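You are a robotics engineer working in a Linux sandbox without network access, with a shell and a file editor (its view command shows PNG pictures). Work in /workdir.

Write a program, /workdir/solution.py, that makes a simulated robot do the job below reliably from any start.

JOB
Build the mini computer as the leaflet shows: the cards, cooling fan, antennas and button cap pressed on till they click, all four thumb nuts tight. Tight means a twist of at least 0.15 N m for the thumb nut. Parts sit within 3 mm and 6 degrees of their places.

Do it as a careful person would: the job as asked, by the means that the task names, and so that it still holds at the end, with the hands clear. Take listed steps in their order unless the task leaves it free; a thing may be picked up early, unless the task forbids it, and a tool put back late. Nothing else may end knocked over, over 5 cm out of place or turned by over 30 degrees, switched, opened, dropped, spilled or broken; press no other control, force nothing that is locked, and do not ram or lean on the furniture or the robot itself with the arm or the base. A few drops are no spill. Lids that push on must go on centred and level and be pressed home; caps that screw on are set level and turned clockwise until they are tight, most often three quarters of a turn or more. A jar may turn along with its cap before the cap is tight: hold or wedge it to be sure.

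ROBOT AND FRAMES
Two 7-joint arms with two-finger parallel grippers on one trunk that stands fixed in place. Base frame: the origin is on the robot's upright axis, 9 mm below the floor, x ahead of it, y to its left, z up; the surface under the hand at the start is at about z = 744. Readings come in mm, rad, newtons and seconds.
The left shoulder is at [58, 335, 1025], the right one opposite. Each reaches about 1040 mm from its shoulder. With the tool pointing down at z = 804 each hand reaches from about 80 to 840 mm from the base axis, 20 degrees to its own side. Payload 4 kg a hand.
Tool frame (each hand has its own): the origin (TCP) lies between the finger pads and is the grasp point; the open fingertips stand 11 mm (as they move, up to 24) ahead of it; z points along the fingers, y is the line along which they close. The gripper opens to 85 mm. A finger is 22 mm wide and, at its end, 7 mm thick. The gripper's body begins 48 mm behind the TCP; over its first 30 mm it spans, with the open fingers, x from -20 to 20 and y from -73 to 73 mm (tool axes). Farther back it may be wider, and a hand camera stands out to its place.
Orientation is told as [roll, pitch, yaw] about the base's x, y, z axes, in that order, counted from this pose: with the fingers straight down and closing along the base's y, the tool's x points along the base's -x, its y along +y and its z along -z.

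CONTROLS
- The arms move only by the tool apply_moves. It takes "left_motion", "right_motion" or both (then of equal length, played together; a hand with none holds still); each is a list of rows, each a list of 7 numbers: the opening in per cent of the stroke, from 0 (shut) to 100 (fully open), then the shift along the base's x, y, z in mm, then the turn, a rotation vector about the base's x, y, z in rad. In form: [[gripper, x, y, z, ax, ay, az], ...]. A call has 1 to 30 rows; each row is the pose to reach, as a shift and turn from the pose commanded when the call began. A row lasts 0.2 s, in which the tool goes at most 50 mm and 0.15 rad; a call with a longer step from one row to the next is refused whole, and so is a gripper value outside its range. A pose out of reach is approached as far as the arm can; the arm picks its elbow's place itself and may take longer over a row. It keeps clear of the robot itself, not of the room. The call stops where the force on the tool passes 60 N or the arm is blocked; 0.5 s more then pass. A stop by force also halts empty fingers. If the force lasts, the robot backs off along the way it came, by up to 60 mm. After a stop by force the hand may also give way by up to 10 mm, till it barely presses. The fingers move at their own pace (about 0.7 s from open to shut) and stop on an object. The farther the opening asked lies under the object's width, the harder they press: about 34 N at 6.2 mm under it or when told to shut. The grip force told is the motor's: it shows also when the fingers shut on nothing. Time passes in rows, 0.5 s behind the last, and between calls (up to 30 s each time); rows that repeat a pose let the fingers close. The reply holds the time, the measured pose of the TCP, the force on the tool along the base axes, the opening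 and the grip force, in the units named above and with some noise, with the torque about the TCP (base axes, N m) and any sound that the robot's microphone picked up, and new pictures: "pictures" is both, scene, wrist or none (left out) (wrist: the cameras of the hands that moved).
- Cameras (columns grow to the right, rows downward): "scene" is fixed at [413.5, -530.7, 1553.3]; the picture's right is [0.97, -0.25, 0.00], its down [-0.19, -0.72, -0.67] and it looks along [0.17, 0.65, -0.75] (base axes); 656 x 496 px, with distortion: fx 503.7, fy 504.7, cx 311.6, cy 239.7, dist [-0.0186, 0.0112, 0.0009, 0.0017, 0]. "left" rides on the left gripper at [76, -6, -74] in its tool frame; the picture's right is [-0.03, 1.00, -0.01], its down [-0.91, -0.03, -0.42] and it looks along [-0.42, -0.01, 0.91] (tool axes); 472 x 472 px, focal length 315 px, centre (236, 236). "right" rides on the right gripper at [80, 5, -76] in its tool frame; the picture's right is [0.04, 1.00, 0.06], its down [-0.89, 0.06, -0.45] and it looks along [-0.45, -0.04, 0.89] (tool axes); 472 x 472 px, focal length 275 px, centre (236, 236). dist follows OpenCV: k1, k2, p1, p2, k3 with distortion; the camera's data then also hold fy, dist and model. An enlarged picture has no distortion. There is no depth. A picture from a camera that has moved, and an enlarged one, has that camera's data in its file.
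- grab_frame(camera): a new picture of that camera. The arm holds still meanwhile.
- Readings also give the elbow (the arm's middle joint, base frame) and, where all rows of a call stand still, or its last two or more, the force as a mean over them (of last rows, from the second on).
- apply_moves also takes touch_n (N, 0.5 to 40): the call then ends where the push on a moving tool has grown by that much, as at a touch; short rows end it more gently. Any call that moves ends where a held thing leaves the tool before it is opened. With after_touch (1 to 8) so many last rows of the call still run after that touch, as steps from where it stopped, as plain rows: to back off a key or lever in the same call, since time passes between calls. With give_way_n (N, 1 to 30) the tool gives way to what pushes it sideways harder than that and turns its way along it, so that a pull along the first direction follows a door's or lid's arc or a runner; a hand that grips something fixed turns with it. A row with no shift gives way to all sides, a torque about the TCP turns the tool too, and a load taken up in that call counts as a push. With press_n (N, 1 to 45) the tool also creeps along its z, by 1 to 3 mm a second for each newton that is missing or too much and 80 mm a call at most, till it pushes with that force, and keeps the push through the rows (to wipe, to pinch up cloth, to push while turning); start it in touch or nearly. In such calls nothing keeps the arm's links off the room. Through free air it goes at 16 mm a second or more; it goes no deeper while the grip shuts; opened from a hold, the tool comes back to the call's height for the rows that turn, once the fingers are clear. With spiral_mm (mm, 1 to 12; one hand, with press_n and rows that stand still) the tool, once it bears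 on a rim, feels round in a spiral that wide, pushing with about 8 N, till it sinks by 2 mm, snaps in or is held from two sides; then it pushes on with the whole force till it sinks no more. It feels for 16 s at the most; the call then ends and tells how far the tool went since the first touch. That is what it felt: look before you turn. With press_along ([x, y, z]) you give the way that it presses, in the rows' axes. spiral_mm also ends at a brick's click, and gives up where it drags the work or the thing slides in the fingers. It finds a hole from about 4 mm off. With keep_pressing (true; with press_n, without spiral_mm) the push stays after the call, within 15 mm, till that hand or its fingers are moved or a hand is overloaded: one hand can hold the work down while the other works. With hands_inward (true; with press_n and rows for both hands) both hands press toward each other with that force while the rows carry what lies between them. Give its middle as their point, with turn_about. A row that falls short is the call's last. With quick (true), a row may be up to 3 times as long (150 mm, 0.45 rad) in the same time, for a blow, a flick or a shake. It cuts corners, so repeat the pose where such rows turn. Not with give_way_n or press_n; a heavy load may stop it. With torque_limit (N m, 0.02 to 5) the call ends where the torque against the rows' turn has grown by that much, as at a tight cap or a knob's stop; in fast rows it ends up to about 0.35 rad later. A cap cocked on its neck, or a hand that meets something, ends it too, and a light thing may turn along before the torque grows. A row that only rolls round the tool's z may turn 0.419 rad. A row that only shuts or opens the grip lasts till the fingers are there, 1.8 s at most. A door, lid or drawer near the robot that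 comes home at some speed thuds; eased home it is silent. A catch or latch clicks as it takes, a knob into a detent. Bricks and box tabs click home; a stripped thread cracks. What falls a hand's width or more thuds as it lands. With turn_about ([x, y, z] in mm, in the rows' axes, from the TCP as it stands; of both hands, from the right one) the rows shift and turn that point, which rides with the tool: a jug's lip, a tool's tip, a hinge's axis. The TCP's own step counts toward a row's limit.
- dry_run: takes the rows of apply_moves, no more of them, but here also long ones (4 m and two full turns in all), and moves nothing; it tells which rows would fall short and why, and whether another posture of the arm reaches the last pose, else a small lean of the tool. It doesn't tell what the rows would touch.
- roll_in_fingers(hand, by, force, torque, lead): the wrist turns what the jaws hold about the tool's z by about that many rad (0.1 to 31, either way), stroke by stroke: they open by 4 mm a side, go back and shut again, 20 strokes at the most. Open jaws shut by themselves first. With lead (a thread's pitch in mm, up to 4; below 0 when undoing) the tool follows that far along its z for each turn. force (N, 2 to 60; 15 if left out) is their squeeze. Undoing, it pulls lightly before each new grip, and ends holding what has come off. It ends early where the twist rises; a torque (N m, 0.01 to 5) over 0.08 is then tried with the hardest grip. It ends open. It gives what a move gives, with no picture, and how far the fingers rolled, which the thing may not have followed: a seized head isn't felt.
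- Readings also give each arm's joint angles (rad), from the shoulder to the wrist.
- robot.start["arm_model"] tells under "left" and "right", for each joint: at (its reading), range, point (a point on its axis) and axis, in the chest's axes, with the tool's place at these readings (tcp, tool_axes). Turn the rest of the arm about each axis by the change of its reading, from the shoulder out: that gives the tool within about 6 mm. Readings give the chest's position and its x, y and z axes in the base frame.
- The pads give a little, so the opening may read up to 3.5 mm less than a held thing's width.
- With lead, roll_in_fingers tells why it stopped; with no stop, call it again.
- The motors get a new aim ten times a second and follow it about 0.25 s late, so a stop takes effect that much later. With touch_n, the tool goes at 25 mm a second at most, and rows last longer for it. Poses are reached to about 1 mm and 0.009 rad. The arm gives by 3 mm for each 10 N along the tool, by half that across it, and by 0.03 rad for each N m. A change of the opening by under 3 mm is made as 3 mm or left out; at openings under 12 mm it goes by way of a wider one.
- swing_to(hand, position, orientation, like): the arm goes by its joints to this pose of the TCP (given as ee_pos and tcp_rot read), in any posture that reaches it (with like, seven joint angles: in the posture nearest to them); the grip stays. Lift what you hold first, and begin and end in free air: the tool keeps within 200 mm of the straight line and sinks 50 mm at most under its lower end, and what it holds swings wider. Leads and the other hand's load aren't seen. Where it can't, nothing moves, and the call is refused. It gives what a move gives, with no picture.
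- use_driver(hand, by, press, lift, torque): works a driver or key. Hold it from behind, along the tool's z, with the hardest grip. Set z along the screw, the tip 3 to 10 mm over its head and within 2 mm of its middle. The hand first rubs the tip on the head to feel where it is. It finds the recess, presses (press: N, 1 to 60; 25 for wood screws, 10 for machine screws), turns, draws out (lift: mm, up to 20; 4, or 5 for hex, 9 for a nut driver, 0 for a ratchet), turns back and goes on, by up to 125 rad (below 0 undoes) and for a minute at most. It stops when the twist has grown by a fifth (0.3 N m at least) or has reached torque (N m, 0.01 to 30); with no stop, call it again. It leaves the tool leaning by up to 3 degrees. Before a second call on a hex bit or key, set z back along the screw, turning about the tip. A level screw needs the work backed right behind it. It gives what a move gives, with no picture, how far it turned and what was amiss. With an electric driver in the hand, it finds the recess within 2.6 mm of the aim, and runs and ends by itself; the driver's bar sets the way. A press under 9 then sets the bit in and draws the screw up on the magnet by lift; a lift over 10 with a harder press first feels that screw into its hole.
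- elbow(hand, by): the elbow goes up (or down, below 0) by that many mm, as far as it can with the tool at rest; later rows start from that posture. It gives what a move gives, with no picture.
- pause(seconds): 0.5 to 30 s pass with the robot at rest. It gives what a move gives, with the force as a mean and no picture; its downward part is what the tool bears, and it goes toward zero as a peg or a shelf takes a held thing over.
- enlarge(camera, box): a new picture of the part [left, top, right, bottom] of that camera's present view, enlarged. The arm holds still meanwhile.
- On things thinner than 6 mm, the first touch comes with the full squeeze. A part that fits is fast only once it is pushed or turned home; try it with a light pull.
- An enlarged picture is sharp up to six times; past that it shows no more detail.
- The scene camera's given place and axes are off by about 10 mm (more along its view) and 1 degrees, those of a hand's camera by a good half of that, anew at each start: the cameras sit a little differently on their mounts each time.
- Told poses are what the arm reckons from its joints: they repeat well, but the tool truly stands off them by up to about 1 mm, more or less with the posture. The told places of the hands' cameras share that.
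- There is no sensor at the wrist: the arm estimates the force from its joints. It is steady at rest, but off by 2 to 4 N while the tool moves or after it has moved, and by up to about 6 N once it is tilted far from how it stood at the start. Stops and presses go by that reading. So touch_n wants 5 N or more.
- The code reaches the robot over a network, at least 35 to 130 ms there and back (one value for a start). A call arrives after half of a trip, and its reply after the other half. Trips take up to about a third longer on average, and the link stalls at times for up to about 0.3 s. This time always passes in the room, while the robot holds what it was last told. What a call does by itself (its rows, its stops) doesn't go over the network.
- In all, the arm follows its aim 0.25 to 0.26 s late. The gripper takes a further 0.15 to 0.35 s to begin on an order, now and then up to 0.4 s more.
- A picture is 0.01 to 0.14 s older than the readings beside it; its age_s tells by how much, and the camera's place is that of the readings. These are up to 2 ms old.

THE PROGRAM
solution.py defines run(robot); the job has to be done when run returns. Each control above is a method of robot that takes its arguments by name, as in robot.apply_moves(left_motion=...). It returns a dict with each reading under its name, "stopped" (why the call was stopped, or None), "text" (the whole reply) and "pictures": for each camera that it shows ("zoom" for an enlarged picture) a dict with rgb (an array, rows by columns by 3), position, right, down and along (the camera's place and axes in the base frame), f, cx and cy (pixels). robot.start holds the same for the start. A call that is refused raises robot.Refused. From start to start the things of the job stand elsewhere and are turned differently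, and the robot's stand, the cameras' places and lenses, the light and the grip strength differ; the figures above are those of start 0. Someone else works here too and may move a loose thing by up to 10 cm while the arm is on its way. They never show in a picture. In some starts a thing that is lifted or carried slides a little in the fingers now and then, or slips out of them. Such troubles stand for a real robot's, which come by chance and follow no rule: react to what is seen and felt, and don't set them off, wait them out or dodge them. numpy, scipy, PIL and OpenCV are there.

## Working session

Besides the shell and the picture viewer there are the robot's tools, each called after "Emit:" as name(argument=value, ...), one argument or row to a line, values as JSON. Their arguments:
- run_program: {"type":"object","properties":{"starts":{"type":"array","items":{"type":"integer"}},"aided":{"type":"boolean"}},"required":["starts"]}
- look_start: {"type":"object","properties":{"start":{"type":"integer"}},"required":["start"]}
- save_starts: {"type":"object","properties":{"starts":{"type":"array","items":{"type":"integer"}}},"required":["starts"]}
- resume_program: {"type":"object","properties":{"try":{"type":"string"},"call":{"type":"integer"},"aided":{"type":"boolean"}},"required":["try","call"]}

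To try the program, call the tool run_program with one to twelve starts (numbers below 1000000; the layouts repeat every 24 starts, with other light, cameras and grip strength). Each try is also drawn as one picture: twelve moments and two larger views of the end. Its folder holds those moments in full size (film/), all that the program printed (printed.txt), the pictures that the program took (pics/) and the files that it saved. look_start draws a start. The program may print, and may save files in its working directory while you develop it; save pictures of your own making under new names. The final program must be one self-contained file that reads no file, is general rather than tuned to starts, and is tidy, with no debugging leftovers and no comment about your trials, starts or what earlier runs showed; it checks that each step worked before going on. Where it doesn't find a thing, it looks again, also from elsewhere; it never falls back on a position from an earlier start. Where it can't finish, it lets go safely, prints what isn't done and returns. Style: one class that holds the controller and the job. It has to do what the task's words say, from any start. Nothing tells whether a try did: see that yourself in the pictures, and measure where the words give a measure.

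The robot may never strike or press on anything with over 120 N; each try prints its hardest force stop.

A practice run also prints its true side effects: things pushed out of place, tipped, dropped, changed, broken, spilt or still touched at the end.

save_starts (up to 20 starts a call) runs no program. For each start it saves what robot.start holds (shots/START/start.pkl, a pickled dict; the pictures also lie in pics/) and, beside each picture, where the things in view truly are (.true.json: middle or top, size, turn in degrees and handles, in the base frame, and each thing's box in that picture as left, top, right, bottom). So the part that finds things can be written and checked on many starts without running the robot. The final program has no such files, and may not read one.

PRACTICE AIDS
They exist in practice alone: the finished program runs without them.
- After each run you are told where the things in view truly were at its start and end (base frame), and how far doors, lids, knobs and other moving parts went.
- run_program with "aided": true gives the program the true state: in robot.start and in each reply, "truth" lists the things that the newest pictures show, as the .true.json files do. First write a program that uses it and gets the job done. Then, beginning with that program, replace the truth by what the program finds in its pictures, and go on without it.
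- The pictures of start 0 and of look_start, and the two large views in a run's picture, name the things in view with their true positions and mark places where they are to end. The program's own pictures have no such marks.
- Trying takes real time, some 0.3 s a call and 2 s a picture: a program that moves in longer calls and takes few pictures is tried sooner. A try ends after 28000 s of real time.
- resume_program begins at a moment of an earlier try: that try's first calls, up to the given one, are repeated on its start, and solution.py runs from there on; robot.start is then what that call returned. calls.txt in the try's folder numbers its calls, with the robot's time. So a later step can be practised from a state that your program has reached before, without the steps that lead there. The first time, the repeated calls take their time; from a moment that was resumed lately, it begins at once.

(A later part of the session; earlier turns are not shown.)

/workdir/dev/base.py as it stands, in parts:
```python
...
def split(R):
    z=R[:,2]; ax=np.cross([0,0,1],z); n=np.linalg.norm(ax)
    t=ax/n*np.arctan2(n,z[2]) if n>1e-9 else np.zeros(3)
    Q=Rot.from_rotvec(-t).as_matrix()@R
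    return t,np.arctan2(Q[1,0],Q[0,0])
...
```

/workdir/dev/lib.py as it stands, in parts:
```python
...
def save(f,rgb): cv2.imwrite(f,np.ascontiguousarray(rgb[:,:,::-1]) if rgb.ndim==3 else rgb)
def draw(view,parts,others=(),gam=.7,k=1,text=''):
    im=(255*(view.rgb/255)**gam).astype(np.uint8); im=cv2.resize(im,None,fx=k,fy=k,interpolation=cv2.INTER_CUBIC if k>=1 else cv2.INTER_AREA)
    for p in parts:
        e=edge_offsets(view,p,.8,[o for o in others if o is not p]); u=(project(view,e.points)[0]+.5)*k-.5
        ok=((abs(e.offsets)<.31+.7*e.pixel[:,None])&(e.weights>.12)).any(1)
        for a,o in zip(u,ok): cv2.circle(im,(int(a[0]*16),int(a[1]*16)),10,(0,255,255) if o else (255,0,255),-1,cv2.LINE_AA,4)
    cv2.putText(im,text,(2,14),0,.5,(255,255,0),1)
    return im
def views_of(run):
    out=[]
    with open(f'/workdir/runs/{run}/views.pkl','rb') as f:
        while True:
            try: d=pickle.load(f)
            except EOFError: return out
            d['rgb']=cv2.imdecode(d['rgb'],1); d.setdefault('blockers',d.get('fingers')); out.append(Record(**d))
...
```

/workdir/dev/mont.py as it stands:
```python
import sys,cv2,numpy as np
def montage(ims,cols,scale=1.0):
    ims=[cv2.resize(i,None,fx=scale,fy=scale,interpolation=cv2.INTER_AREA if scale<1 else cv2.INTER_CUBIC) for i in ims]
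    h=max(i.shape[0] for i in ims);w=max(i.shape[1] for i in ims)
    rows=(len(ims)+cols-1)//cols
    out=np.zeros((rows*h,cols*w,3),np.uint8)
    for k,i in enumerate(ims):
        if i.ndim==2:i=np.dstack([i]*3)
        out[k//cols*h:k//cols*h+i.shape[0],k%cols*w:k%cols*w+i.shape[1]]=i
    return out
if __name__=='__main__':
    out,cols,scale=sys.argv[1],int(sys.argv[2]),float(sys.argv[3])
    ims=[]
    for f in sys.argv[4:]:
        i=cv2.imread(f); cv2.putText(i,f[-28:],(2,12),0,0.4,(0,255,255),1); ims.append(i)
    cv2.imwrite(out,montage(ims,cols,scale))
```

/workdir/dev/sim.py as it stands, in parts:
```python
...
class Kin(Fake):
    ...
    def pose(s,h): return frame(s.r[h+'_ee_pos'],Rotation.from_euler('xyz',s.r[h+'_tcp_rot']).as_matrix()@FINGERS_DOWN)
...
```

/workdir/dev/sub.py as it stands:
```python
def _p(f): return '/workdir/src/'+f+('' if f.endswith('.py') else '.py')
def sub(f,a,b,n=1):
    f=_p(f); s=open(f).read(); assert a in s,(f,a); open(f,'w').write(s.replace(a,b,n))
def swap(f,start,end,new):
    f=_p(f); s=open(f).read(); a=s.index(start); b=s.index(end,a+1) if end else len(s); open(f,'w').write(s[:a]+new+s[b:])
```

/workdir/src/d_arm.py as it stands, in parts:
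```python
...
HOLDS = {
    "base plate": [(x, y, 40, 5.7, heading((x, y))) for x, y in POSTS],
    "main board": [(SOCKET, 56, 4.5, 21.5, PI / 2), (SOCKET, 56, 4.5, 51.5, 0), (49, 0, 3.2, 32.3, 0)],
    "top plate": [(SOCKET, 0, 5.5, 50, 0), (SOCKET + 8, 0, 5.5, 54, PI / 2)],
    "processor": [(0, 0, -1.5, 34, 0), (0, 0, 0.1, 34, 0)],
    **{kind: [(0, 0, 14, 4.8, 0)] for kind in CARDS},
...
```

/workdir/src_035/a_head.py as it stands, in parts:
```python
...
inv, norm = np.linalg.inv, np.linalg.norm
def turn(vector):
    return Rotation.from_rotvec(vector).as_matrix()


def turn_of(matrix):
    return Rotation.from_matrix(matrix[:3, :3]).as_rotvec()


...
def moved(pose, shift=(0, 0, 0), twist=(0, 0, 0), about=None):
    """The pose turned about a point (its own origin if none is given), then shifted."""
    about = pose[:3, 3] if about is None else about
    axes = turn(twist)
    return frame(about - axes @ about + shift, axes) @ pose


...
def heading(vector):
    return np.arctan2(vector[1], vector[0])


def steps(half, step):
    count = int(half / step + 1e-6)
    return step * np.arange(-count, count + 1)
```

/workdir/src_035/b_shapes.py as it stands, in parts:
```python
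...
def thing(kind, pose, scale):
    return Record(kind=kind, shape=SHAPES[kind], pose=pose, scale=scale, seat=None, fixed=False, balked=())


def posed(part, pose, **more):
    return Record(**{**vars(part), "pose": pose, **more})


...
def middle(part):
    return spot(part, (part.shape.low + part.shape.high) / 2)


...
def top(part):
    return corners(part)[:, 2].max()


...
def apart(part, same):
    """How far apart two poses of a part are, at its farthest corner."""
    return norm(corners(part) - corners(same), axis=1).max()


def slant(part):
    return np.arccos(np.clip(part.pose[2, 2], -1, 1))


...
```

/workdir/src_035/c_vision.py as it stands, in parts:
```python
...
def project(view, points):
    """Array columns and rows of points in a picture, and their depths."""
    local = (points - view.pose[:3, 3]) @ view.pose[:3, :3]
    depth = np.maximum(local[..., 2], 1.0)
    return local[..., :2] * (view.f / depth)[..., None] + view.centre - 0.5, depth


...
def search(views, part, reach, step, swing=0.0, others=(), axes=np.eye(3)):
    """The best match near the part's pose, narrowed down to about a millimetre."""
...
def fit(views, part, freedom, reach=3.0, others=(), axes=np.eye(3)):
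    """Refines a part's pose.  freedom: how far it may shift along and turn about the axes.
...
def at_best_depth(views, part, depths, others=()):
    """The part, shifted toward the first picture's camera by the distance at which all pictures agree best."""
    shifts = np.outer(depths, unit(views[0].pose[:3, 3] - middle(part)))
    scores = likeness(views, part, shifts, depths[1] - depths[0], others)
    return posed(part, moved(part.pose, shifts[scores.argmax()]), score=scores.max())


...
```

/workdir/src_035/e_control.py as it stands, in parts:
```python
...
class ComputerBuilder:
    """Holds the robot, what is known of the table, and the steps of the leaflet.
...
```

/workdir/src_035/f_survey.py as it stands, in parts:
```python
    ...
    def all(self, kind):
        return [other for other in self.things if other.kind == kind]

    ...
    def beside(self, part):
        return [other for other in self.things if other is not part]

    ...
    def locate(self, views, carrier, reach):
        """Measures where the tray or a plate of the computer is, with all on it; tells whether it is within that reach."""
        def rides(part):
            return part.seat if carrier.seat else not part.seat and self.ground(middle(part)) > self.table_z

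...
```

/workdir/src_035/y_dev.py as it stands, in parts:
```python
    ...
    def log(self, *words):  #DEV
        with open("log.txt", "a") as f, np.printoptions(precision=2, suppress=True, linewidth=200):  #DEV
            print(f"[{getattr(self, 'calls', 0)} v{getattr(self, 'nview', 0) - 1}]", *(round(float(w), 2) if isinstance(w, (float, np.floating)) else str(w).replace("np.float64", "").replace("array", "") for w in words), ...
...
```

```bash
cd /workdir; cat dev/show.py; cat dev/lib.py | cut -c1-220; sed -n '/^def sighting/,/^def doubt/p' src/c_vision.py; sed -n '/^def doubt/,/^def [a-z]*(/p' src/c_vision.py | head -24; sed -n '/    def locate/,/    def review/p' src/f_survey.py; grep -n '"top plate"\|"posts"\|^STUDS\|^STEM' -A2 src/b_shapes.py | head -30 | cut -c1-170
```

```text
from lib import *
V=views_of(sys.argv[1]);n=[int(a) for a in sys.argv[2].split(',')]
save('/workdir/view/a.png',montage([draw(V[i],[thing(*t) for t in getattr(V[i],'marks',[])],text=str(i)) for i in n],int(sys.argv[3]) if len(sys.argv)>3 else 4,float(sys.argv[4]) if len(sys.argv)>4 else 1))
import os
os.environ['OPENBLAS_NUM_THREADS']='1'
import sys,glob,pickle,json,time
sys.path.insert(0,'/workdir/dev')
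from mont import montage
_f='/tmp/all_%d.py'%os.getpid(); open(_f,'w').write(''.join(open(f).read() for f in sorted(glob.glob('/workdir/src/[a-y]_*.py')))); exec(compile(open(_f).read(),_f,'exec'))
np.set_printoptions(precision=3,suppress=True,linewidth=200)
def save(f,rgb): cv2.imwrite(f,np.ascontiguousarray(rgb[:,:,::-1]) if rgb.ndim==3 else rgb)
def draw(view,parts,others=(),gam=.7,k=1,text=''):
    im=(255*(view.rgb/255)**gam).astype(np.uint8); im=cv2.resize(im,None,fx=k,fy=k,interpolation=cv2.INTER_CUBIC if k>=1 else cv2.INTER_AREA)
    for p in parts:
        e=edge_offsets(view,p,.8,[o for o in others if o is not p]); u=(project(view,e.points)[0]+.5)*k-.5
        ok=((abs(e.offsets)<.31+.7*e.pixel[:,None])&(e.weights>.12)).any(1)
        for a,o in zip(u,ok): cv2.circle(im,(int(a[0]*16),int(a[1]*16)),10,(0,255,255) if o else (255,0,255),-1,cv2.LINE_AA,4)
    cv2.putText(im,text,(2,14),0,.5,(255,255,0),1)
    return im
def views_of(run):
    out=[]
    with open(f'/workdir/runs/{run}/views.pkl','rb') as f:
        while True:
            try: d=pickle.load(f)
            except EOFError: return out
            d['rgb']=cv2.imdecode(d['rgb'],1); d.setdefault('blockers',d.get('fingers')); out.append(Record(**d))
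def truth_of(s):
    T={}
    for c in ['scene','left','right']:
        for t in json.load(open(f'/workdir/shots/{s}/pics/000_{c}.true.json'))['things']: T[(t['name'],tuple(t['centre']))]=t
    return list(T.values())
def ortho(V,z,res=2.5,x0=150,x1=1300,y0=-900,y1=900):
    gx,gy=np.meshgrid(np.arange(x1,x0,-res),np.arange(y1,y0,-res),indexing='ij');P=np.dstack([gx,gy,0*gx+z])
    out=np.zeros(gx.shape+(3,),np.uint8);best=np.full(gx.shape,1e9)
    for v in V:
        u,d=project(v,P);ok=in_picture(v,u,1);Q=P[::4,::4];h=hidden(v,Q.reshape(-1,3),v.blockers).reshape(Q.shape[:2]).astype(np.uint8)
        ok&=cv2.resize(cv2.dilate(h,np.ones((3,3))),gx.shape[::-1])==0
        c=norm(P-v.pose[:3,3],axis=2);ok&=c<best;best[ok]=c[ok];out[ok]=cv2.remap(v.rgb,u.astype(np.float32),None,1)[ok]
    for x in range(200,x1,200): cv2.line(out,(0,int((x1-x)/res)),(9999,int((x1-x)/res)),(255,255,255),1) ;cv2.putText(out,str(x),(0,int((x1-x)/res)),0,.4,(255,255,0))
    for y in range(-800,y1,200): cv2.line(out,(int((y1-y)/res),0),(int((y1-y)/res),9999),(255,255,255),1);cv2.putText(out,str(y),(int((y1-y)/res),12),0,.4,(255,255,0))
    return out
def table_z(s): 
    t=[t for t in truth_of(s) if t['name']=='spacer' or t['name']=='thumb nut']; return min(a['centre'][2]-a['size'][2]/2 for a in t)
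import re
def reading_of(run,call):
    l=open(f'/workdir/runs/{run}/trace.txt').read().split('\n');l=[x for x in l if x.startswith(f'{call} ')][0];m=re.findall(r'\[([^\]]*)\]',l[l.index('} t '):])
    return frame(eval(m[0]),Rotation.from_euler('xyz',eval(m[1])).as_matrix()@FINGERS_DOWN)
def sighting(view, part):
    """A plate as one picture shows it, whatever the error of the camera's mount."""
    if not in_picture(view, project(view, middle(part))[0], 20):
        return posed(part, part.pose, score=0.0, quality=0.0)
    sight = view.pose[:3, 3] - middle(part)
    starts = [matches([view], posed(part, moved(part.pose, share * sight)), 30, 5, 0.1)[0] for share in steps(0.12, 0.04)]
    start = at_best_depth([view], search([view], max(starts, key=lambda start: start.score), 5, 2.5, 0.04), steps(12, 2))
    return max((fit([view], posed(start, pose), (8, 8, 30, .02, .02, .05), 5) for pose in (start.pose, part.pose)), key=merit)


def fit_freely(views, part, step, tilt, others=()):
    """Fits a part that may lie at any slant up to tilt, starting from a pose that is right to about a step."""
    slants = [moved(part.pose, twist=(a, b, 0), about=middle(part)) for a, b in product(steps(tilt, 0.25), repeat=2)]
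    part = max((matches(views, posed(part, pose), step, step / 2, step / radius(part), others)[0] for pose in slants),
               key=lambda found: found.score * (1 - 0.1 * norm(turn_of(found.pose @ inv(part.pose)))))
    for reach in (step, step / 2):
        part = fit(views, part, (3, 3, 4, .15, .15, .1), reach, others)
    part.score = likeness(views, part, np.zeros((1, 3)), 1.0, others)[0] * plainness(views, part, others)
    return part


def plainness(views, part, others):
    """1 if at least half of a part's outline is in plain view, and less if the other things hide more of it."""
    shown, whole = (sum(len(outline(view, part, hiding).points) for view in views) for hiding in (others, ()))
    return min(1, 2 * shown / (whole + 1))


def doubt(view, part, others, points):
def doubt(view, part, others, points):
    """How uncertain, in mm, a fit to this picture would leave the level position of points on the part."""
    edge = outline(view, part, [*view.blockers, *others], margin=8)
    rows = np.c_[edge.out[:, :2], np.cross(edge.points - middle(part), edge.out)[:, 2]] / edge.pixel[:, None]
    covariance = inv(rows.T @ rows + np.diag([0.01, 0.01, 100]))
    levers = [np.c_[np.eye(2), np.cross(Z, point - middle(part))[:2]] for point in points]
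    return max(np.trace(lever @ covariance @ lever.T) for lever in levers) ** 0.5


def adjust(views, parts, corrections):
    def locate(self, views, carrier, reach):
        """Measures where the tray or a plate of the computer is, with all on it; tells whether it is within that reach."""
        def rides(part):
            return part.seat if carrier.seat else not part.seat and self.ground(middle(part)) > self.table_z

        for far, step, swing in ((0, 1.5, 0), (12, 3, 0.1), (130, 8, 0.7)):
            if far <= reach:
                found = search(views, carrier, far, step, swing, self.beside(carrier))
                others = [posed(other, found.pose @ inv(carrier.pose) @ other.pose) if rides(other) else other
                          for other in self.beside(carrier)]
                seen = fit(views, found, (3, 3, 0, 0, 0, .03), 2.5, others)
                self.log("work", carrier.kind, (seen.pose - carrier.pose)[:2, 3], turn_of(seen.pose @ inv(carrier.pose))[2] * 57.3, seen.score, seen.quality, len(seen.edge.found))  #DEV
                if seen.quality > 0.5 and (apart(seen, carrier) < 2.5 or seen.quality > 0.65 and found.score > 0.2):
                    change = seen.pose @ inv(carrier.pose)
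                    for part in list(filter(rides, self.things)):
                        part.pose = change @ part.pose
                    return True
        return False

    def review(self, views):
25:STUDS = [(-35, 56), (35, 56)]
26:STEM = (40, -30)
27-SOCKET = -12
28-TRAY_HEIGHT = 8
--
45:    "posts": posts(),
46-    "main board": [block(None, 0, 0, 164, 134, 0, 1.8), block("green", 0, 0, 164, 134, 1.8, 1.8),
47-                   block("red", 37, 0, 8.3, 76, 1.8, 8.4), block("red", 61, 0, 8.3, 76, 1.8, 8.4),
--
54:    "top plate": [block(None, 0, 0, 172, 142, 0, 3), block("white", 0, 0, 172, 142, 3, 3),
55-                  block(None, SOCKET, 0, 50, 54, 3, 19), rod("dark", *STEM, 5.7, 3, 9.1)]
56-    + [rod("white", x, y, 7.2, 3, 3, form="hole") for x, y in POSTS]
--
83:FOLDS = {"base plate": 2, "main board": 1, "top plate": 1, "processor": 4, "memory stick": 2, "storage card": 2,
84-         "network card": 2, "heat sink": 4, "cooling fan": 4, "tray": 2}
85:STOCK = {"main board": 1, "top plate": 1, "base plate": 1, "tray": 1, "heat sink": 1, "cooling fan": 1,
86-         "memory stick": 2, "storage card": 1, "network card": 1, "processor": 1, "spacer": 4, "antenna": 2,
87-         "thumb nut": 4, "button cap": 1}
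--
89:PLATES = ("base plate", "main board", "top plate")
90-ON_TRAY = (*CARDS, "processor")
91-ENDS_ALIKE = ("spacer", "thumb nut")
```

```bash
cd /workdir/dev; python3 show.py 038_start381 177,182,190 3 2>&1 | tail -3; ls -t ../view | head -2
```

```text
a.png
b.png
```

View /workdir/view/a.png

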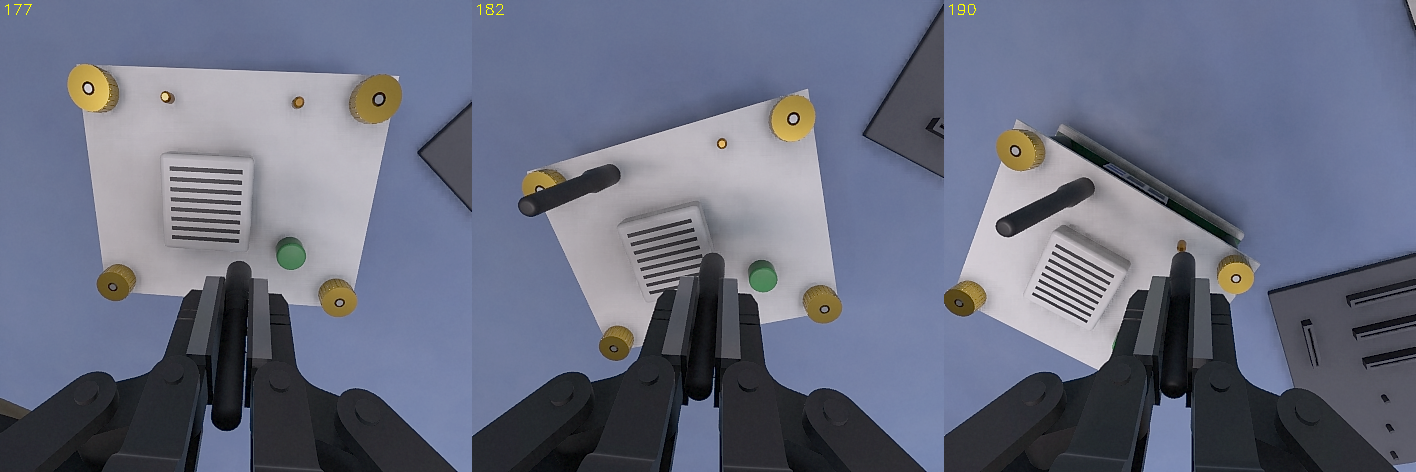

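```bash
cd /workdir/dev; cat > t.py <<'E'
from lib import *
V=views_of('038_start381');I=[]
for i in (177,182,190):
    T=[thing(*t) for t in V[i+1].things];top=[t for t in T if t.kind=='top plate'][0]
    print(i,top.pose[:3,3],heading(top.pose[:3,0])*57.3,slant(top),top.scale,[(t['centre'],t.get('turn'),t.get('size')) for t in V[i].truth if t['name']=='top plate'] if isinstance(V[i].truth,list) else V[i].truth and list(V[i].truth))
    O=[t for t in T if t is not top]
    for fr in ((3,3,0,0,0,.03),(3,3,3,0,0,.03),(3,3,3,.03,.03,.03)):
        for r in (2.5,5):
            s=fit([V[i]],top,fr,r,O);print('   ',fr,r,(s.pose-top.pose)[:3,3],turn_of(s.pose@inv(top.pose))*57.3,round(s.quality,2))
    I.append(draw(V[i],[top],O,k=1.4,text=str(i)))
save('/workdir/view/a.png',np.hstack(I))
E
python3 t.py 2>&1 | cut -c1-250; sed -n '/^def fit(/,/^def [a-z_]*(/p' ../src/c_vision.py; sed -n '/^def search(/,/^def [a-z_]*(/p' ../src/c_vision.py;  sed -n '/^def matches(/,/^def [a-z_]*(/p' ../src/c_vision.py; grep "work top" ../runs/038_start381/log.txt | tail -16
```

```text
177 [622.66  -72.964 803.492] -73.61857581703762 4.2146848510894035e-08 0.9479334483218841 [([622.0, -72.0, 812.0], None, [163.0, 134.0, 18.0])]
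    (3, 3, 0, 0, 0, 0.03) 2.5 [0.003 0.001 0.   ] [ 0.    -0.     0.016] 1.0
    (3, 3, 0, 0, 0, 0.03) 5 [0.002 0.    0.   ] [ 0.    -0.     0.016] 1.0
    (3, 3, 3, 0, 0, 0.03) 2.5 [0.043 0.005 0.227] [ 0.    -0.     0.005] 1.0
    (3, 3, 3, 0, 0, 0.03) 5 [0.044 0.005 0.227] [ 0.    -0.     0.005] 1.0
    (3, 3, 3, 0.03, 0.03, 0.03) 2.5 [0.052 0.009 0.219] [ 0.022 -0.058  0.001] 1.0
    (3, 3, 3, 0.03, 0.03, 0.03) 5 [0.052 0.008 0.218] [ 0.022 -0.058  0.001] 1.0
182 [624.17  -73.515 803.492] -72.39006392424791 4.2146848510894035e-08 0.9479334483218841 [([619.0, -74.0, 812.0], None, [163.0, 134.0, 18.0])]
    (3, 3, 0, 0, 0, 0.03) 2.5 [0.005 0.003 0.   ] [0.    0.    0.019] 0.68
    (3, 3, 0, 0, 0, 0.03) 5 [0.005 0.003 0.   ] [0.    0.    0.018] 0.68
    (3, 3, 3, 0, 0, 0.03) 2.5 [0.152 0.002 0.382] [ 0.    -0.     0.029] 0.68
    (3, 3, 3, 0, 0, 0.03) 5 [0.152 0.002 0.382] [ 0.    -0.     0.028] 0.68
    (3, 3, 3, 0.03, 0.03, 0.03) 2.5 [0.171 0.007 0.392] [ 0.019 -0.057  0.026] 0.68
    (3, 3, 3, 0.03, 0.03, 0.03) 5 [0.172 0.007 0.393] [ 0.02  -0.06   0.024] 0.68
190 [623.5   -73.955 803.492] -72.63106107774195 4.2146848510894035e-08 0.9479334483218841 [([618.0, -75.0, 812.0], None, [163.0, 134.0, 18.0])]
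    (3, 3, 0, 0, 0, 0.03) 2.5 [0.001 0.001 0.   ] [-0.     0.     0.004] 0.67
    (3, 3, 0, 0, 0, 0.03) 5 [-0.002  0.001  0.   ] [-0.     0.    -0.013] 0.67
    (3, 3, 3, 0, 0, 0.03) 2.5 [ 0.49  -0.055  0.588] [-0.     0.     0.021] 0.68
    (3, 3, 3, 0, 0, 0.03) 5 [-8.282  2.522 -9.341] [-0.     0.    -0.128] 0.64
    (3, 3, 3, 0.03, 0.03, 0.03) 2.5 [ 0.569 -0.027  0.822] [-0.344  0.173  0.182] 0.68
    (3, 3, 3, 0.03, 0.03, 0.03) 5 [ -9.801  -0.258 -10.525] [-0.841  5.722 -0.37 ] 0.75
def fit(views, part, freedom, reach=3.0, others=(), axes=np.eye(3)):
    """Refines a part's pose.  freedom: how far it may shift along and turn about the axes.

    The result's quality is the share of its outline that the pictures confirm."""
    freedom, so_far = np.asarray(freedom, float), np.zeros(6)
    for width in (reach, max(reach / 2.5, 1.0), 0.8):
        edge = joined([edge_offsets(view, part, width, others) for view in views])
        lever = np.cross(edge.points - middle(part), edge.out)
        change = solve(edge, np.c_[edge.out @ axes.T, lever @ axes.T], width, freedom, so_far)
        so_far += change
        part = posed(part, moved(part.pose, change[:3] @ axes, change[3:] @ axes, middle(part)))
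    part.quality = edge.found.sum() / max(len(edge.found), 14)
    part.edge = edge  #DEV
    return part


def at_best_depth(views, part, depths, others=()):
def search(views, part, reach, step, swing=0.0, others=(), axes=np.eye(3)):
    """The best match near the part's pose, narrowed down to about a millimetre."""
    while True:
        part = matches(views, part, reach, step, swing, others, axes)[0]
        if step < 1.6:
            return part
        reach, step, swing = 1.3 * step, step / 2.5, min(swing, 2 * step / radius(part))


def edge_offsets(view, part, reach, others):
def matches(views, part, reach, step, swing=0.0, others=(), axes=np.eye(3), count=1):
    """The best separate matches among shifts along the first two axes and turns about the third."""
    shifts = np.array(list(product(steps(reach, step), repeat=2))) @ axes[:2]
    poses = [moved(part.pose, twist=angle * axes[2], about=middle(part))
             for angle in steps(swing, 1.5 * step / radius(part))]
    scores = np.array([likeness(views, posed(part, pose), shifts, step, others) for pose in poses])
    found = []
    for _ in range(count):
        angle, shift = np.unravel_index(scores.argmax(), scores.shape)
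        found.append(posed(part, moved(poses[angle], shifts[shift]), score=scores.max()))
        scores[:, norm(shifts - shifts[shift], axis=1) < 5 * step] = 0
    return found


def search(views, part, reach, step, swing=0.0, others=(), axes=np.eye(3)):
[648 v182] work top plate [ 1.51 -0.55] 1.23 0.27 0.68 279
[666 v184] work top plate [-0.78 -0.58] -0.35 0.29 0.68 266
[701 v190] work top plate [0.11 0.13] 0.11 0.44 0.67 278
[718 v192] work top plate [0.01 0.06] -0.04 0.44 0.66 279
[750 v198] work top plate [-0.97  0.34] 0.18 0.35 0.67 276
[767 v200] work top plate [-0.07  0.12] -0.07 0.45 0.67 278
[803 v206] work top plate [0.22 0.26] 0.03 0.44 0.67 277
[821 v208] work top plate [ 0.15 -0.45] 0.04 0.45 0.66 278
[835 v211] work top plate [ 0.17 -0.03] -0.08 0.47 0.68 224
[849 v214] work top plate [-0.1  -0.04] 0.02 0.33 0.58 165
[856 v217] work top plate [ 0.06 -0.05] -0.16 0.38 0.65 987
[914 v233] work top plate [-0.51  0.15] 0.13 0.4 0.67 277
[932 v235] work top plate [0.28 0.21] 0.07 0.42 0.66 277
[966 v241] work top plate [-0.03 -0.21] -0.29 0.4 0.65 293
[984 v243] work top plate [ 1.36 -0.62] -2.0 0.15 0.56 297
[984 v243] work top plate [-8.97 -3.47] -2.02 0.62 0.98 279
```

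View /workdir/view/a.png

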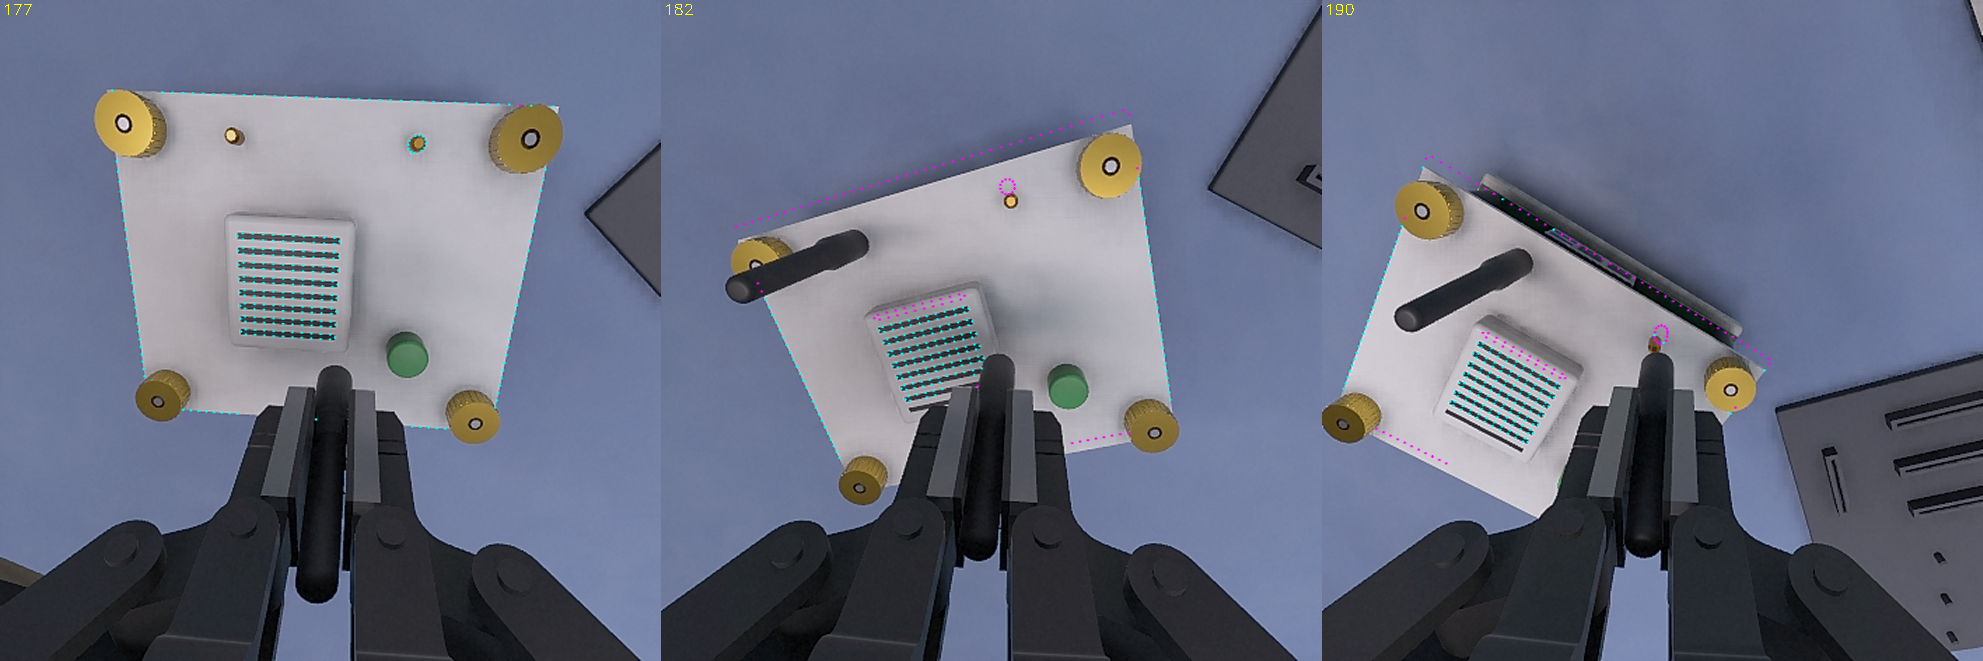

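```bash
cd /workdir/dev; cat > t_loc.py <<'E'
from lib import *
import collections
rng=np.random.default_rng(1);R=collections.defaultdict(list);t0=time.time()
for run in sys.argv[1:]:
    V=views_of(run);W=[(int(m[1]),m[2],float(m[3])) for m in re.finditer(r'v(\d+)\] work (top plate|main board) .* ([\d.]+) \d+\n',open(f'/workdir/runs/{run}/log.txt').read())]
    for i,kind,q in W[::3]:
        if i+1>=len(V) or q<0.75: continue
        v=V[i];v.cache={}
        for k in range(4):
            b=ComputerBuilder.__new__(ComputerBuilder);b.log=lambda *a:None;b.things=[thing(t[0],t[1].copy(),t[2]) for t in V[i+1].things][:len(V[i].things)]
            c=[t for t in b.things if t.kind==kind]
            if not c: continue
            c=c[0];ref=posed(c,c.pose.copy());d=turn(rng.uniform(0,7)*Z)@X*(0,3.5,5.3,9)[k];ch=moved(c.pose,d,rng.normal(0,.01*(k>0))*Z,middle(c))@inv(c.pose)
            for t in b.things:
                if t.kind in HOLDS and (abs((inv(ref.pose)@t.pose)[:2,3])<(85,70)).all(): t.seat=True;t.pose=ch@t.pose
            ok=b.locate([v],c,12);R[kind,k].append(apart(c,ref) if ok else -1)
for k,v in sorted(R.items()):
    v=np.array(v);print(k,len(v),'refused',(v<0).sum(),'wrong',(v>1.5).sum(),v[v>1.5].round(1)[:8])
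print(time.time()-t0)
E
python3 t_loc.py 038_start375 038_start383 038_start391 > /tmp/old.txt 2>&1 &
sleep 8; cat > e.py <<'E'
from sub import *
swap('f_survey','        for far, step, swing in ((0, 1.5, 0), (12, 3, 0.1)','    def review','''        best = None
        for far, step, swing, enough in ((0, 1.5, 0, 1), (12, 3, 0.1, 0.9), (130, 8, 0.7, 0.5)):
            if far <= reach and not (best and best.quality > enough):  # a fit that is off by one vent slot looks fairly good
                found = search(views, carrier, far, step, swing, self.beside(carrier))
                others = [posed(other, found.pose @ inv(carrier.pose) @ other.pose) if rides(other) else other
                          for other in self.beside(carrier)]
                seen = fit(views, found, (3, 3, 0, 0, 0, .03), 2.5, others)
                self.log("work", carrier.kind, (seen.pose - carrier.pose)[:2, 3], turn_of(seen.pose @ inv(carrier.pose))[2] * 57.3, seen.score, seen.quality, len(seen.edge.found))  #DEV
                is_likely = apart(seen, carrier) < 2.5 or (seen.quality > 0.65 and found.score > 0.2)
                if is_likely and seen.quality > (best.quality + 0.06 if best else 0.5):
                    best = seen
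        if best:
            change = best.pose @ inv(carrier.pose)
            for part in list(filter(rides, self.things)):
                part.pose = change @ part.pose
        return bool(best)

''')
E
python3 e.py; python3 t_loc.py 038_start375 038_start383 038_start391; wait; echo OLD; cat /tmp/old.txt; cd ..; grep -h "look antenna" runs/03[78]*/log.txt runs/025*/log.txt | sed 's/.*antenna \[//; s/\]//' | awk '{printf "%.1f ", $3}'; echo;  grep -h "work top" runs/03[78]*/log.txt | awk '{q=$(NF-1); h[int(q*20)/20]++} END{for(k in h)print k,h[k]}' | sort -n | tr '\n' ';'
```

```text
('main board', 0) 20 refused 0 wrong 0 []
('main board', 1) 20 refused 0 wrong 0 []
('main board', 2) 20 refused 0 wrong 0 []
('main board', 3) 20 refused 1 wrong 0 []
('top plate', 0) 10 refused 0 wrong 0 []
('top plate', 1) 10 refused 0 wrong 0 []
('top plate', 2) 10 refused 0 wrong 0 []
('top plate', 3) 10 refused 0 wrong 0 []
19.313753128051758
OLD
('main board', 0) 20 refused 0 wrong 0 []
('main board', 1) 20 refused 0 wrong 1 [1.7]
('main board', 2) 20 refused 0 wrong 3 [4.5 6.2 5.5]
('main board', 3) 20 refused 1 wrong 0 []
('top plate', 0) 10 refused 0 wrong 0 []
('top plate', 1) 10 refused 0 wrong 2 [5.7 5.5]
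('top plate', 2) 10 refused 0 wrong 3 [5.5 5.6 5.6]
('top plate', 3) 10 refused 0 wrong 0 []
16.574070692062378
-0.1 -0.6 -0.2 -0.3 0.3 -1.2 -1.2 -0.5 1.1 -0.5 1.1 -7.3 0.0 0.2 0.1 -1.0 -0.9 -0.7 -0.4 -1.2 -0.4 -0.1 0.3 -1.0 -0.2 -10.9 -0.4 -0.1 -0.5 0.6 -0.4 1.2 -0.1 -0.2 -0.7 -1.0 -0.7 -0.2 -7.7 0.4 0.5 0.4 -0.0 0.1 -0.2 0.3 0.4 -0.1 -2.5 0.1 -0.3 0.1 -0.6 -0.3 -0.6 -12.2 5.1 -1.1 0.4 0.3 -0.5 -0.9 1.2 0.8 -0.0 -0.9 0.6 0.7 -1.3 -0.8 -0.5 -0.4 -0.1 0.3 0.2 -0.0 -0.0 0.6 0.0 0.2 -0.5 0.8 -1.0 -0.2 0.7 -0.3 0.3 0.1 0.3 
0.45 2;0.55 2;0.6 2;0.65 14;0.7 1;0.75 1;0.8 3;0.9 12;0.95 162;1 95;
```

```bash
cd /workdir/dev; cat > t.py <<'E'
from lib import *
I=[]
for f in sorted(glob.glob('/workdir/runs/03[78]*/log.txt')+glob.glob('/workdir/runs/025*/log.txt')):
    for m in re.finditer(r'v(\d+)\] look ([a-z ]+) \[([^\]]*)\] (\S+)',open(f).read()):
        d=list(map(float,m[3].split()))
        if abs(d[2])>4 and float(m[4])<10:
            run=f.split('/')[-2];V=views_of(run);i=int(m[1]);vs=V[i-1:i+1]
            T=[thing(*t) for t in vs[0].things];c=vs[0].pose[:3,3];
            p=min((t for t in T if t.kind==m[2]),key=lambda t:norm(project(vs[0],middle(t))[0]-236));O=[t for t in T if t is not p]
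            tr=[t['centre'] for t in (vs[1].truth or []) if t['name']==m[2] and norm(t['centre']-middle(p))<30]
            S=[search(vs,p,6,1.5,0,O),at_best_depth(vs,search(vs[:1],p,9,1.5,0,O),steps(12,1.),O)]
            print(run,i,m[2],d,'true',[(t-middle(p)).round(1) for t in tr])
            for s in S:
                g=fit(vs,s,(3,3,3,.06,.06,0),2.5,O);print('    ',(middle(s)-middle(p)).round(1),round(s.score,2),(middle(g)-middle(p)).round(1),round(g.quality,2),len(g.edge.found))
            if len(I)<8 and m[2]=='antenna': I+=[draw(v,[g],O,gam=.5,k=.9) for v in vs]
save('/workdir/view/a.png',montage(I,4,1))
E
timeout 550 python3 t.py 2>&1 | cut -c1-200 | head -60;  sed -n '/^def at_best_depth(/,/^def [a-z_]*(/p' ../src/c_vision.py; sed -n '/    def examine(/,/    def reach_round/p' ../src/g_handle.py
```

```text
025_start0 205 antenna [-0.46, -0.31, -12.22] true []
     [0. 0. 0.] 0.71 [-0.5 -0.3 -1.1] 0.99 273
     [ -0.5  -0.6 -10.2] 0.72 [ -0.5  -0.3 -10.6] 0.95 219
025_start0 207 antenna [0.12, 0.28, 5.14] true []
     [0. 0. 0.] 0.76 [0.1 0.3 2.6] 0.93 221
     [0.2 0.1 7.7] 0.76 [0.1 0.3 5.2] 0.97 229
025_start11 94 spacer [-15.14, 8.33, -7.34] true []
     [-6.  6.  0.] 0.16 [-6.1  6.1 -1.5] 0.19 198
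     [-14.    7.6 -10.5] 0.19 [-14.5   7.1  -7.2] 0.26 206
025_start3 36 processor [3.84, -7.54, -7.49] true [array([ 3.6, -5.7,  3.3])]
     [ 6. -6.  0.] 0.42 [ 3.9 -7.5 -7.3] 0.69 281
     [ 4.8 -7.5 -7.4] 0.54 [ 3.8 -7.5 -7.4] 0.7 281
025_start3 52 memory stick [-0.03, -3.77, -6.93] true [array([-0.8, -2.5,  2.5])]
     [ 1.5 -3.   0. ] 0.55 [-0.3 -2.5 -2.3] 0.51 308
     [ 0.5 -3.2 -4.7] 0.47 [-0.  -3.6 -7.2] 0.67 277
025_start3 275 network card [-2.97, 0.09, -18.35] true []
     [3. 6. 0.] 0.35 [ 2.1  4.5 -4.2] 0.34 235
     [  0.2   3.  -10.2] 0.37 [ -1.7   2.1 -14.9] 0.51 127
025_start3 304 network card [-6.48, -3.7, -6.35] true []
     [-1.5 -6.   0. ] 0.37 [-1.8 -5.9 -0.9] 0.36 330
     [ -4.1  -3.  -10.8] 0.52 [ -2.   -1.5 -16.3] 0.61 143
025_start3 306 network card [2.7, 0.49, -12.21] true []
     [ 0. -3.  0.] 0.44 [ 1.7 -0.8 -6.3] 0.43 182
     [  2.9  -0.5 -10.9] 0.56 [  3.7   0.6 -12.7] 0.77 132
025_start3 308 storage card [-6.68, -1.31, -7.26] true [array([-6.5, -0.3,  2.5])]
     [-6.  -1.5  0. ] 0.35 [-5.7 -2.6 -2.6] 0.45 250
     [-7.1 -1.4 -6.3] 0.43 [-6.7 -1.3 -7.2] 0.75 204
025_start3 386 cooling fan [-2.12, -1.04, -6.57] true [array([-0.4,  0.2,  3. ])]
     [-1.5 -3.   0. ] 0.45 [-2.  -1.3 -6.1] 0.76 340
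     [-2.6 -1.3 -7.3] 0.67 [-2.1 -1.  -6.5] 0.87 340
025_start3 400 cooling fan [-1.28, 1.3, -6.31] true [array([0.2, 2.7, 2.9])]
     [0. 0. 0.] 0.48 [-0.9  0.3 -4.2] 0.64 340
     [-0.9  1.1 -6.5] 0.64 [-1.2  1.5 -6.3] 0.81 340
025_start3 408 cooling fan [-0.74, 1.18, -7.17] true [array([0.6, 2.4, 2.4])]
     [ 0.  -1.5  0. ] 0.44 [-0.7  1.2 -7.2] 0.95 340
     [-1.   0.5 -8.2] 0.65 [-0.8  1.2 -7.2] 0.94 340
025_start3 416 cooling fan [-0.76, 1.29, -7.23] true [array([0.7, 2.3, 2.4])]
     [ 0.  -1.5  0. ] 0.44 [-0.8  0.8 -6.2] 0.77 340
     [-0.7  1.5 -6.3] 0.64 [-0.8  1.3 -7.3] 0.9 340
025_start3 433 spacer [-1.94, -3.21, -6.53] true [array([-0.6, -0.5,  3. ])]
     [ 0. -3.  0.] 0.64 [-1.9 -3.2 -6.5] 1.0 206
     [-2.5 -4.  -6.9] 0.77 [-1.9 -3.2 -6.5] 1.0 206
025_start3 463 spacer [-0.91, -3.27, -6.37] true [array([-4.1, -3.1,  3. ])]
     [-1.5 -3.   0. ] 0.63 [-0.9 -3.2 -6.3] 1.0 180
     [-0.8 -3.6 -8.6] 0.74 [-0.9 -3.2 -6.3] 1.0 180
025_start6 91 network card [3.47, 1.26, -7.81] true []
     [3.  1.5 0. ] 0.59 [ 3.3  1.3 -6.3] 0.74 401
     [ 3.7  1.1 -5.6] 0.63 [ 3.3  1.3 -6.4] 0.72 400
037_start370 168 antenna [-0.55, -0.97, -7.32] true []
     [ 0.  -1.5  0. ] 0.72 [-0.6 -1.  -0. ] 0.98 273
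     [-0.8 -1.1 -6.3] 0.73 [-0.5 -1.  -7.3] 0.97 226
038_start366 179 antenna [-0.35, -0.72, -10.9] true []
     [ 0.  -1.5  0. ] 0.6 [-0.3 -0.7 -0.4] 0.97 274
     [ -1.   -1.3 -11.3] 0.61 [ -0.4  -0.7 -10.7] 0.95 216
038_start373 182 thumb nut [-11.33, -2.56, -9.53] true []
     [-4.5 -6.   0. ] 0.01 [-4.3 -5.8 -0. ] 0.0 176
     [-11.5  -2.5  -9.5] 0.01 [-11.3  -2.6  -9.5] 0.0 176
038_start381 161 button cap [6.33, 3.42, -4.6] true []
     [6. 3. 0.] 0.0 [6. 3. 0.] 0.0 122
     [ 6.3  3.4 -4.6] 0.0 [ 6.3  3.4 -4.6] 0.0 122
def at_best_depth(views, part, depths, others=()):
    """The part, shifted toward the first picture's camera by the distance at which all pictures agree best."""
    shifts = np.outer(depths, unit(views[0].pose[:3, 3] - middle(part)))
    scores = likeness(views, part, shifts, depths[1] - depths[0], others)
    return posed(part, moved(part.pose, shifts[scores.argmax()]), score=scores.max())


def merit(part):
    def examine(self, grasp):
        """Measures where a part is, from the way by which the hand is to come to it."""
        part, others = grasp.part, self.beside(grasp.part)
        views = self.close_ups(grasp.hand, part, part.pose @ inv(grasp.in_hand))
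        seen = (self.pinpoint if self.is_faint(part) else measure)(views, part, others)
        self.log("look", part.kind, middle(seen) - middle(part), slant(seen) * 57.3, seen.score, seen.quality, *measure.info)  #DEV
        if merit(seen) < 0.15:
            self.lose(part)
            raise RuntimeError(f"the {part.kind} isn't where it was")
        part.pose = moved(seen.pose, max(self.table_z - bottom(seen), 0) * Z)
        if is_overturned(views, part, others):
            self.log("overturned", is_overturned.info)  #DEV
            part.pose = overturned(part)
            raise RuntimeError(f"the {part.kind} lies the other way up")

    def reach_round(self, grasp):
```

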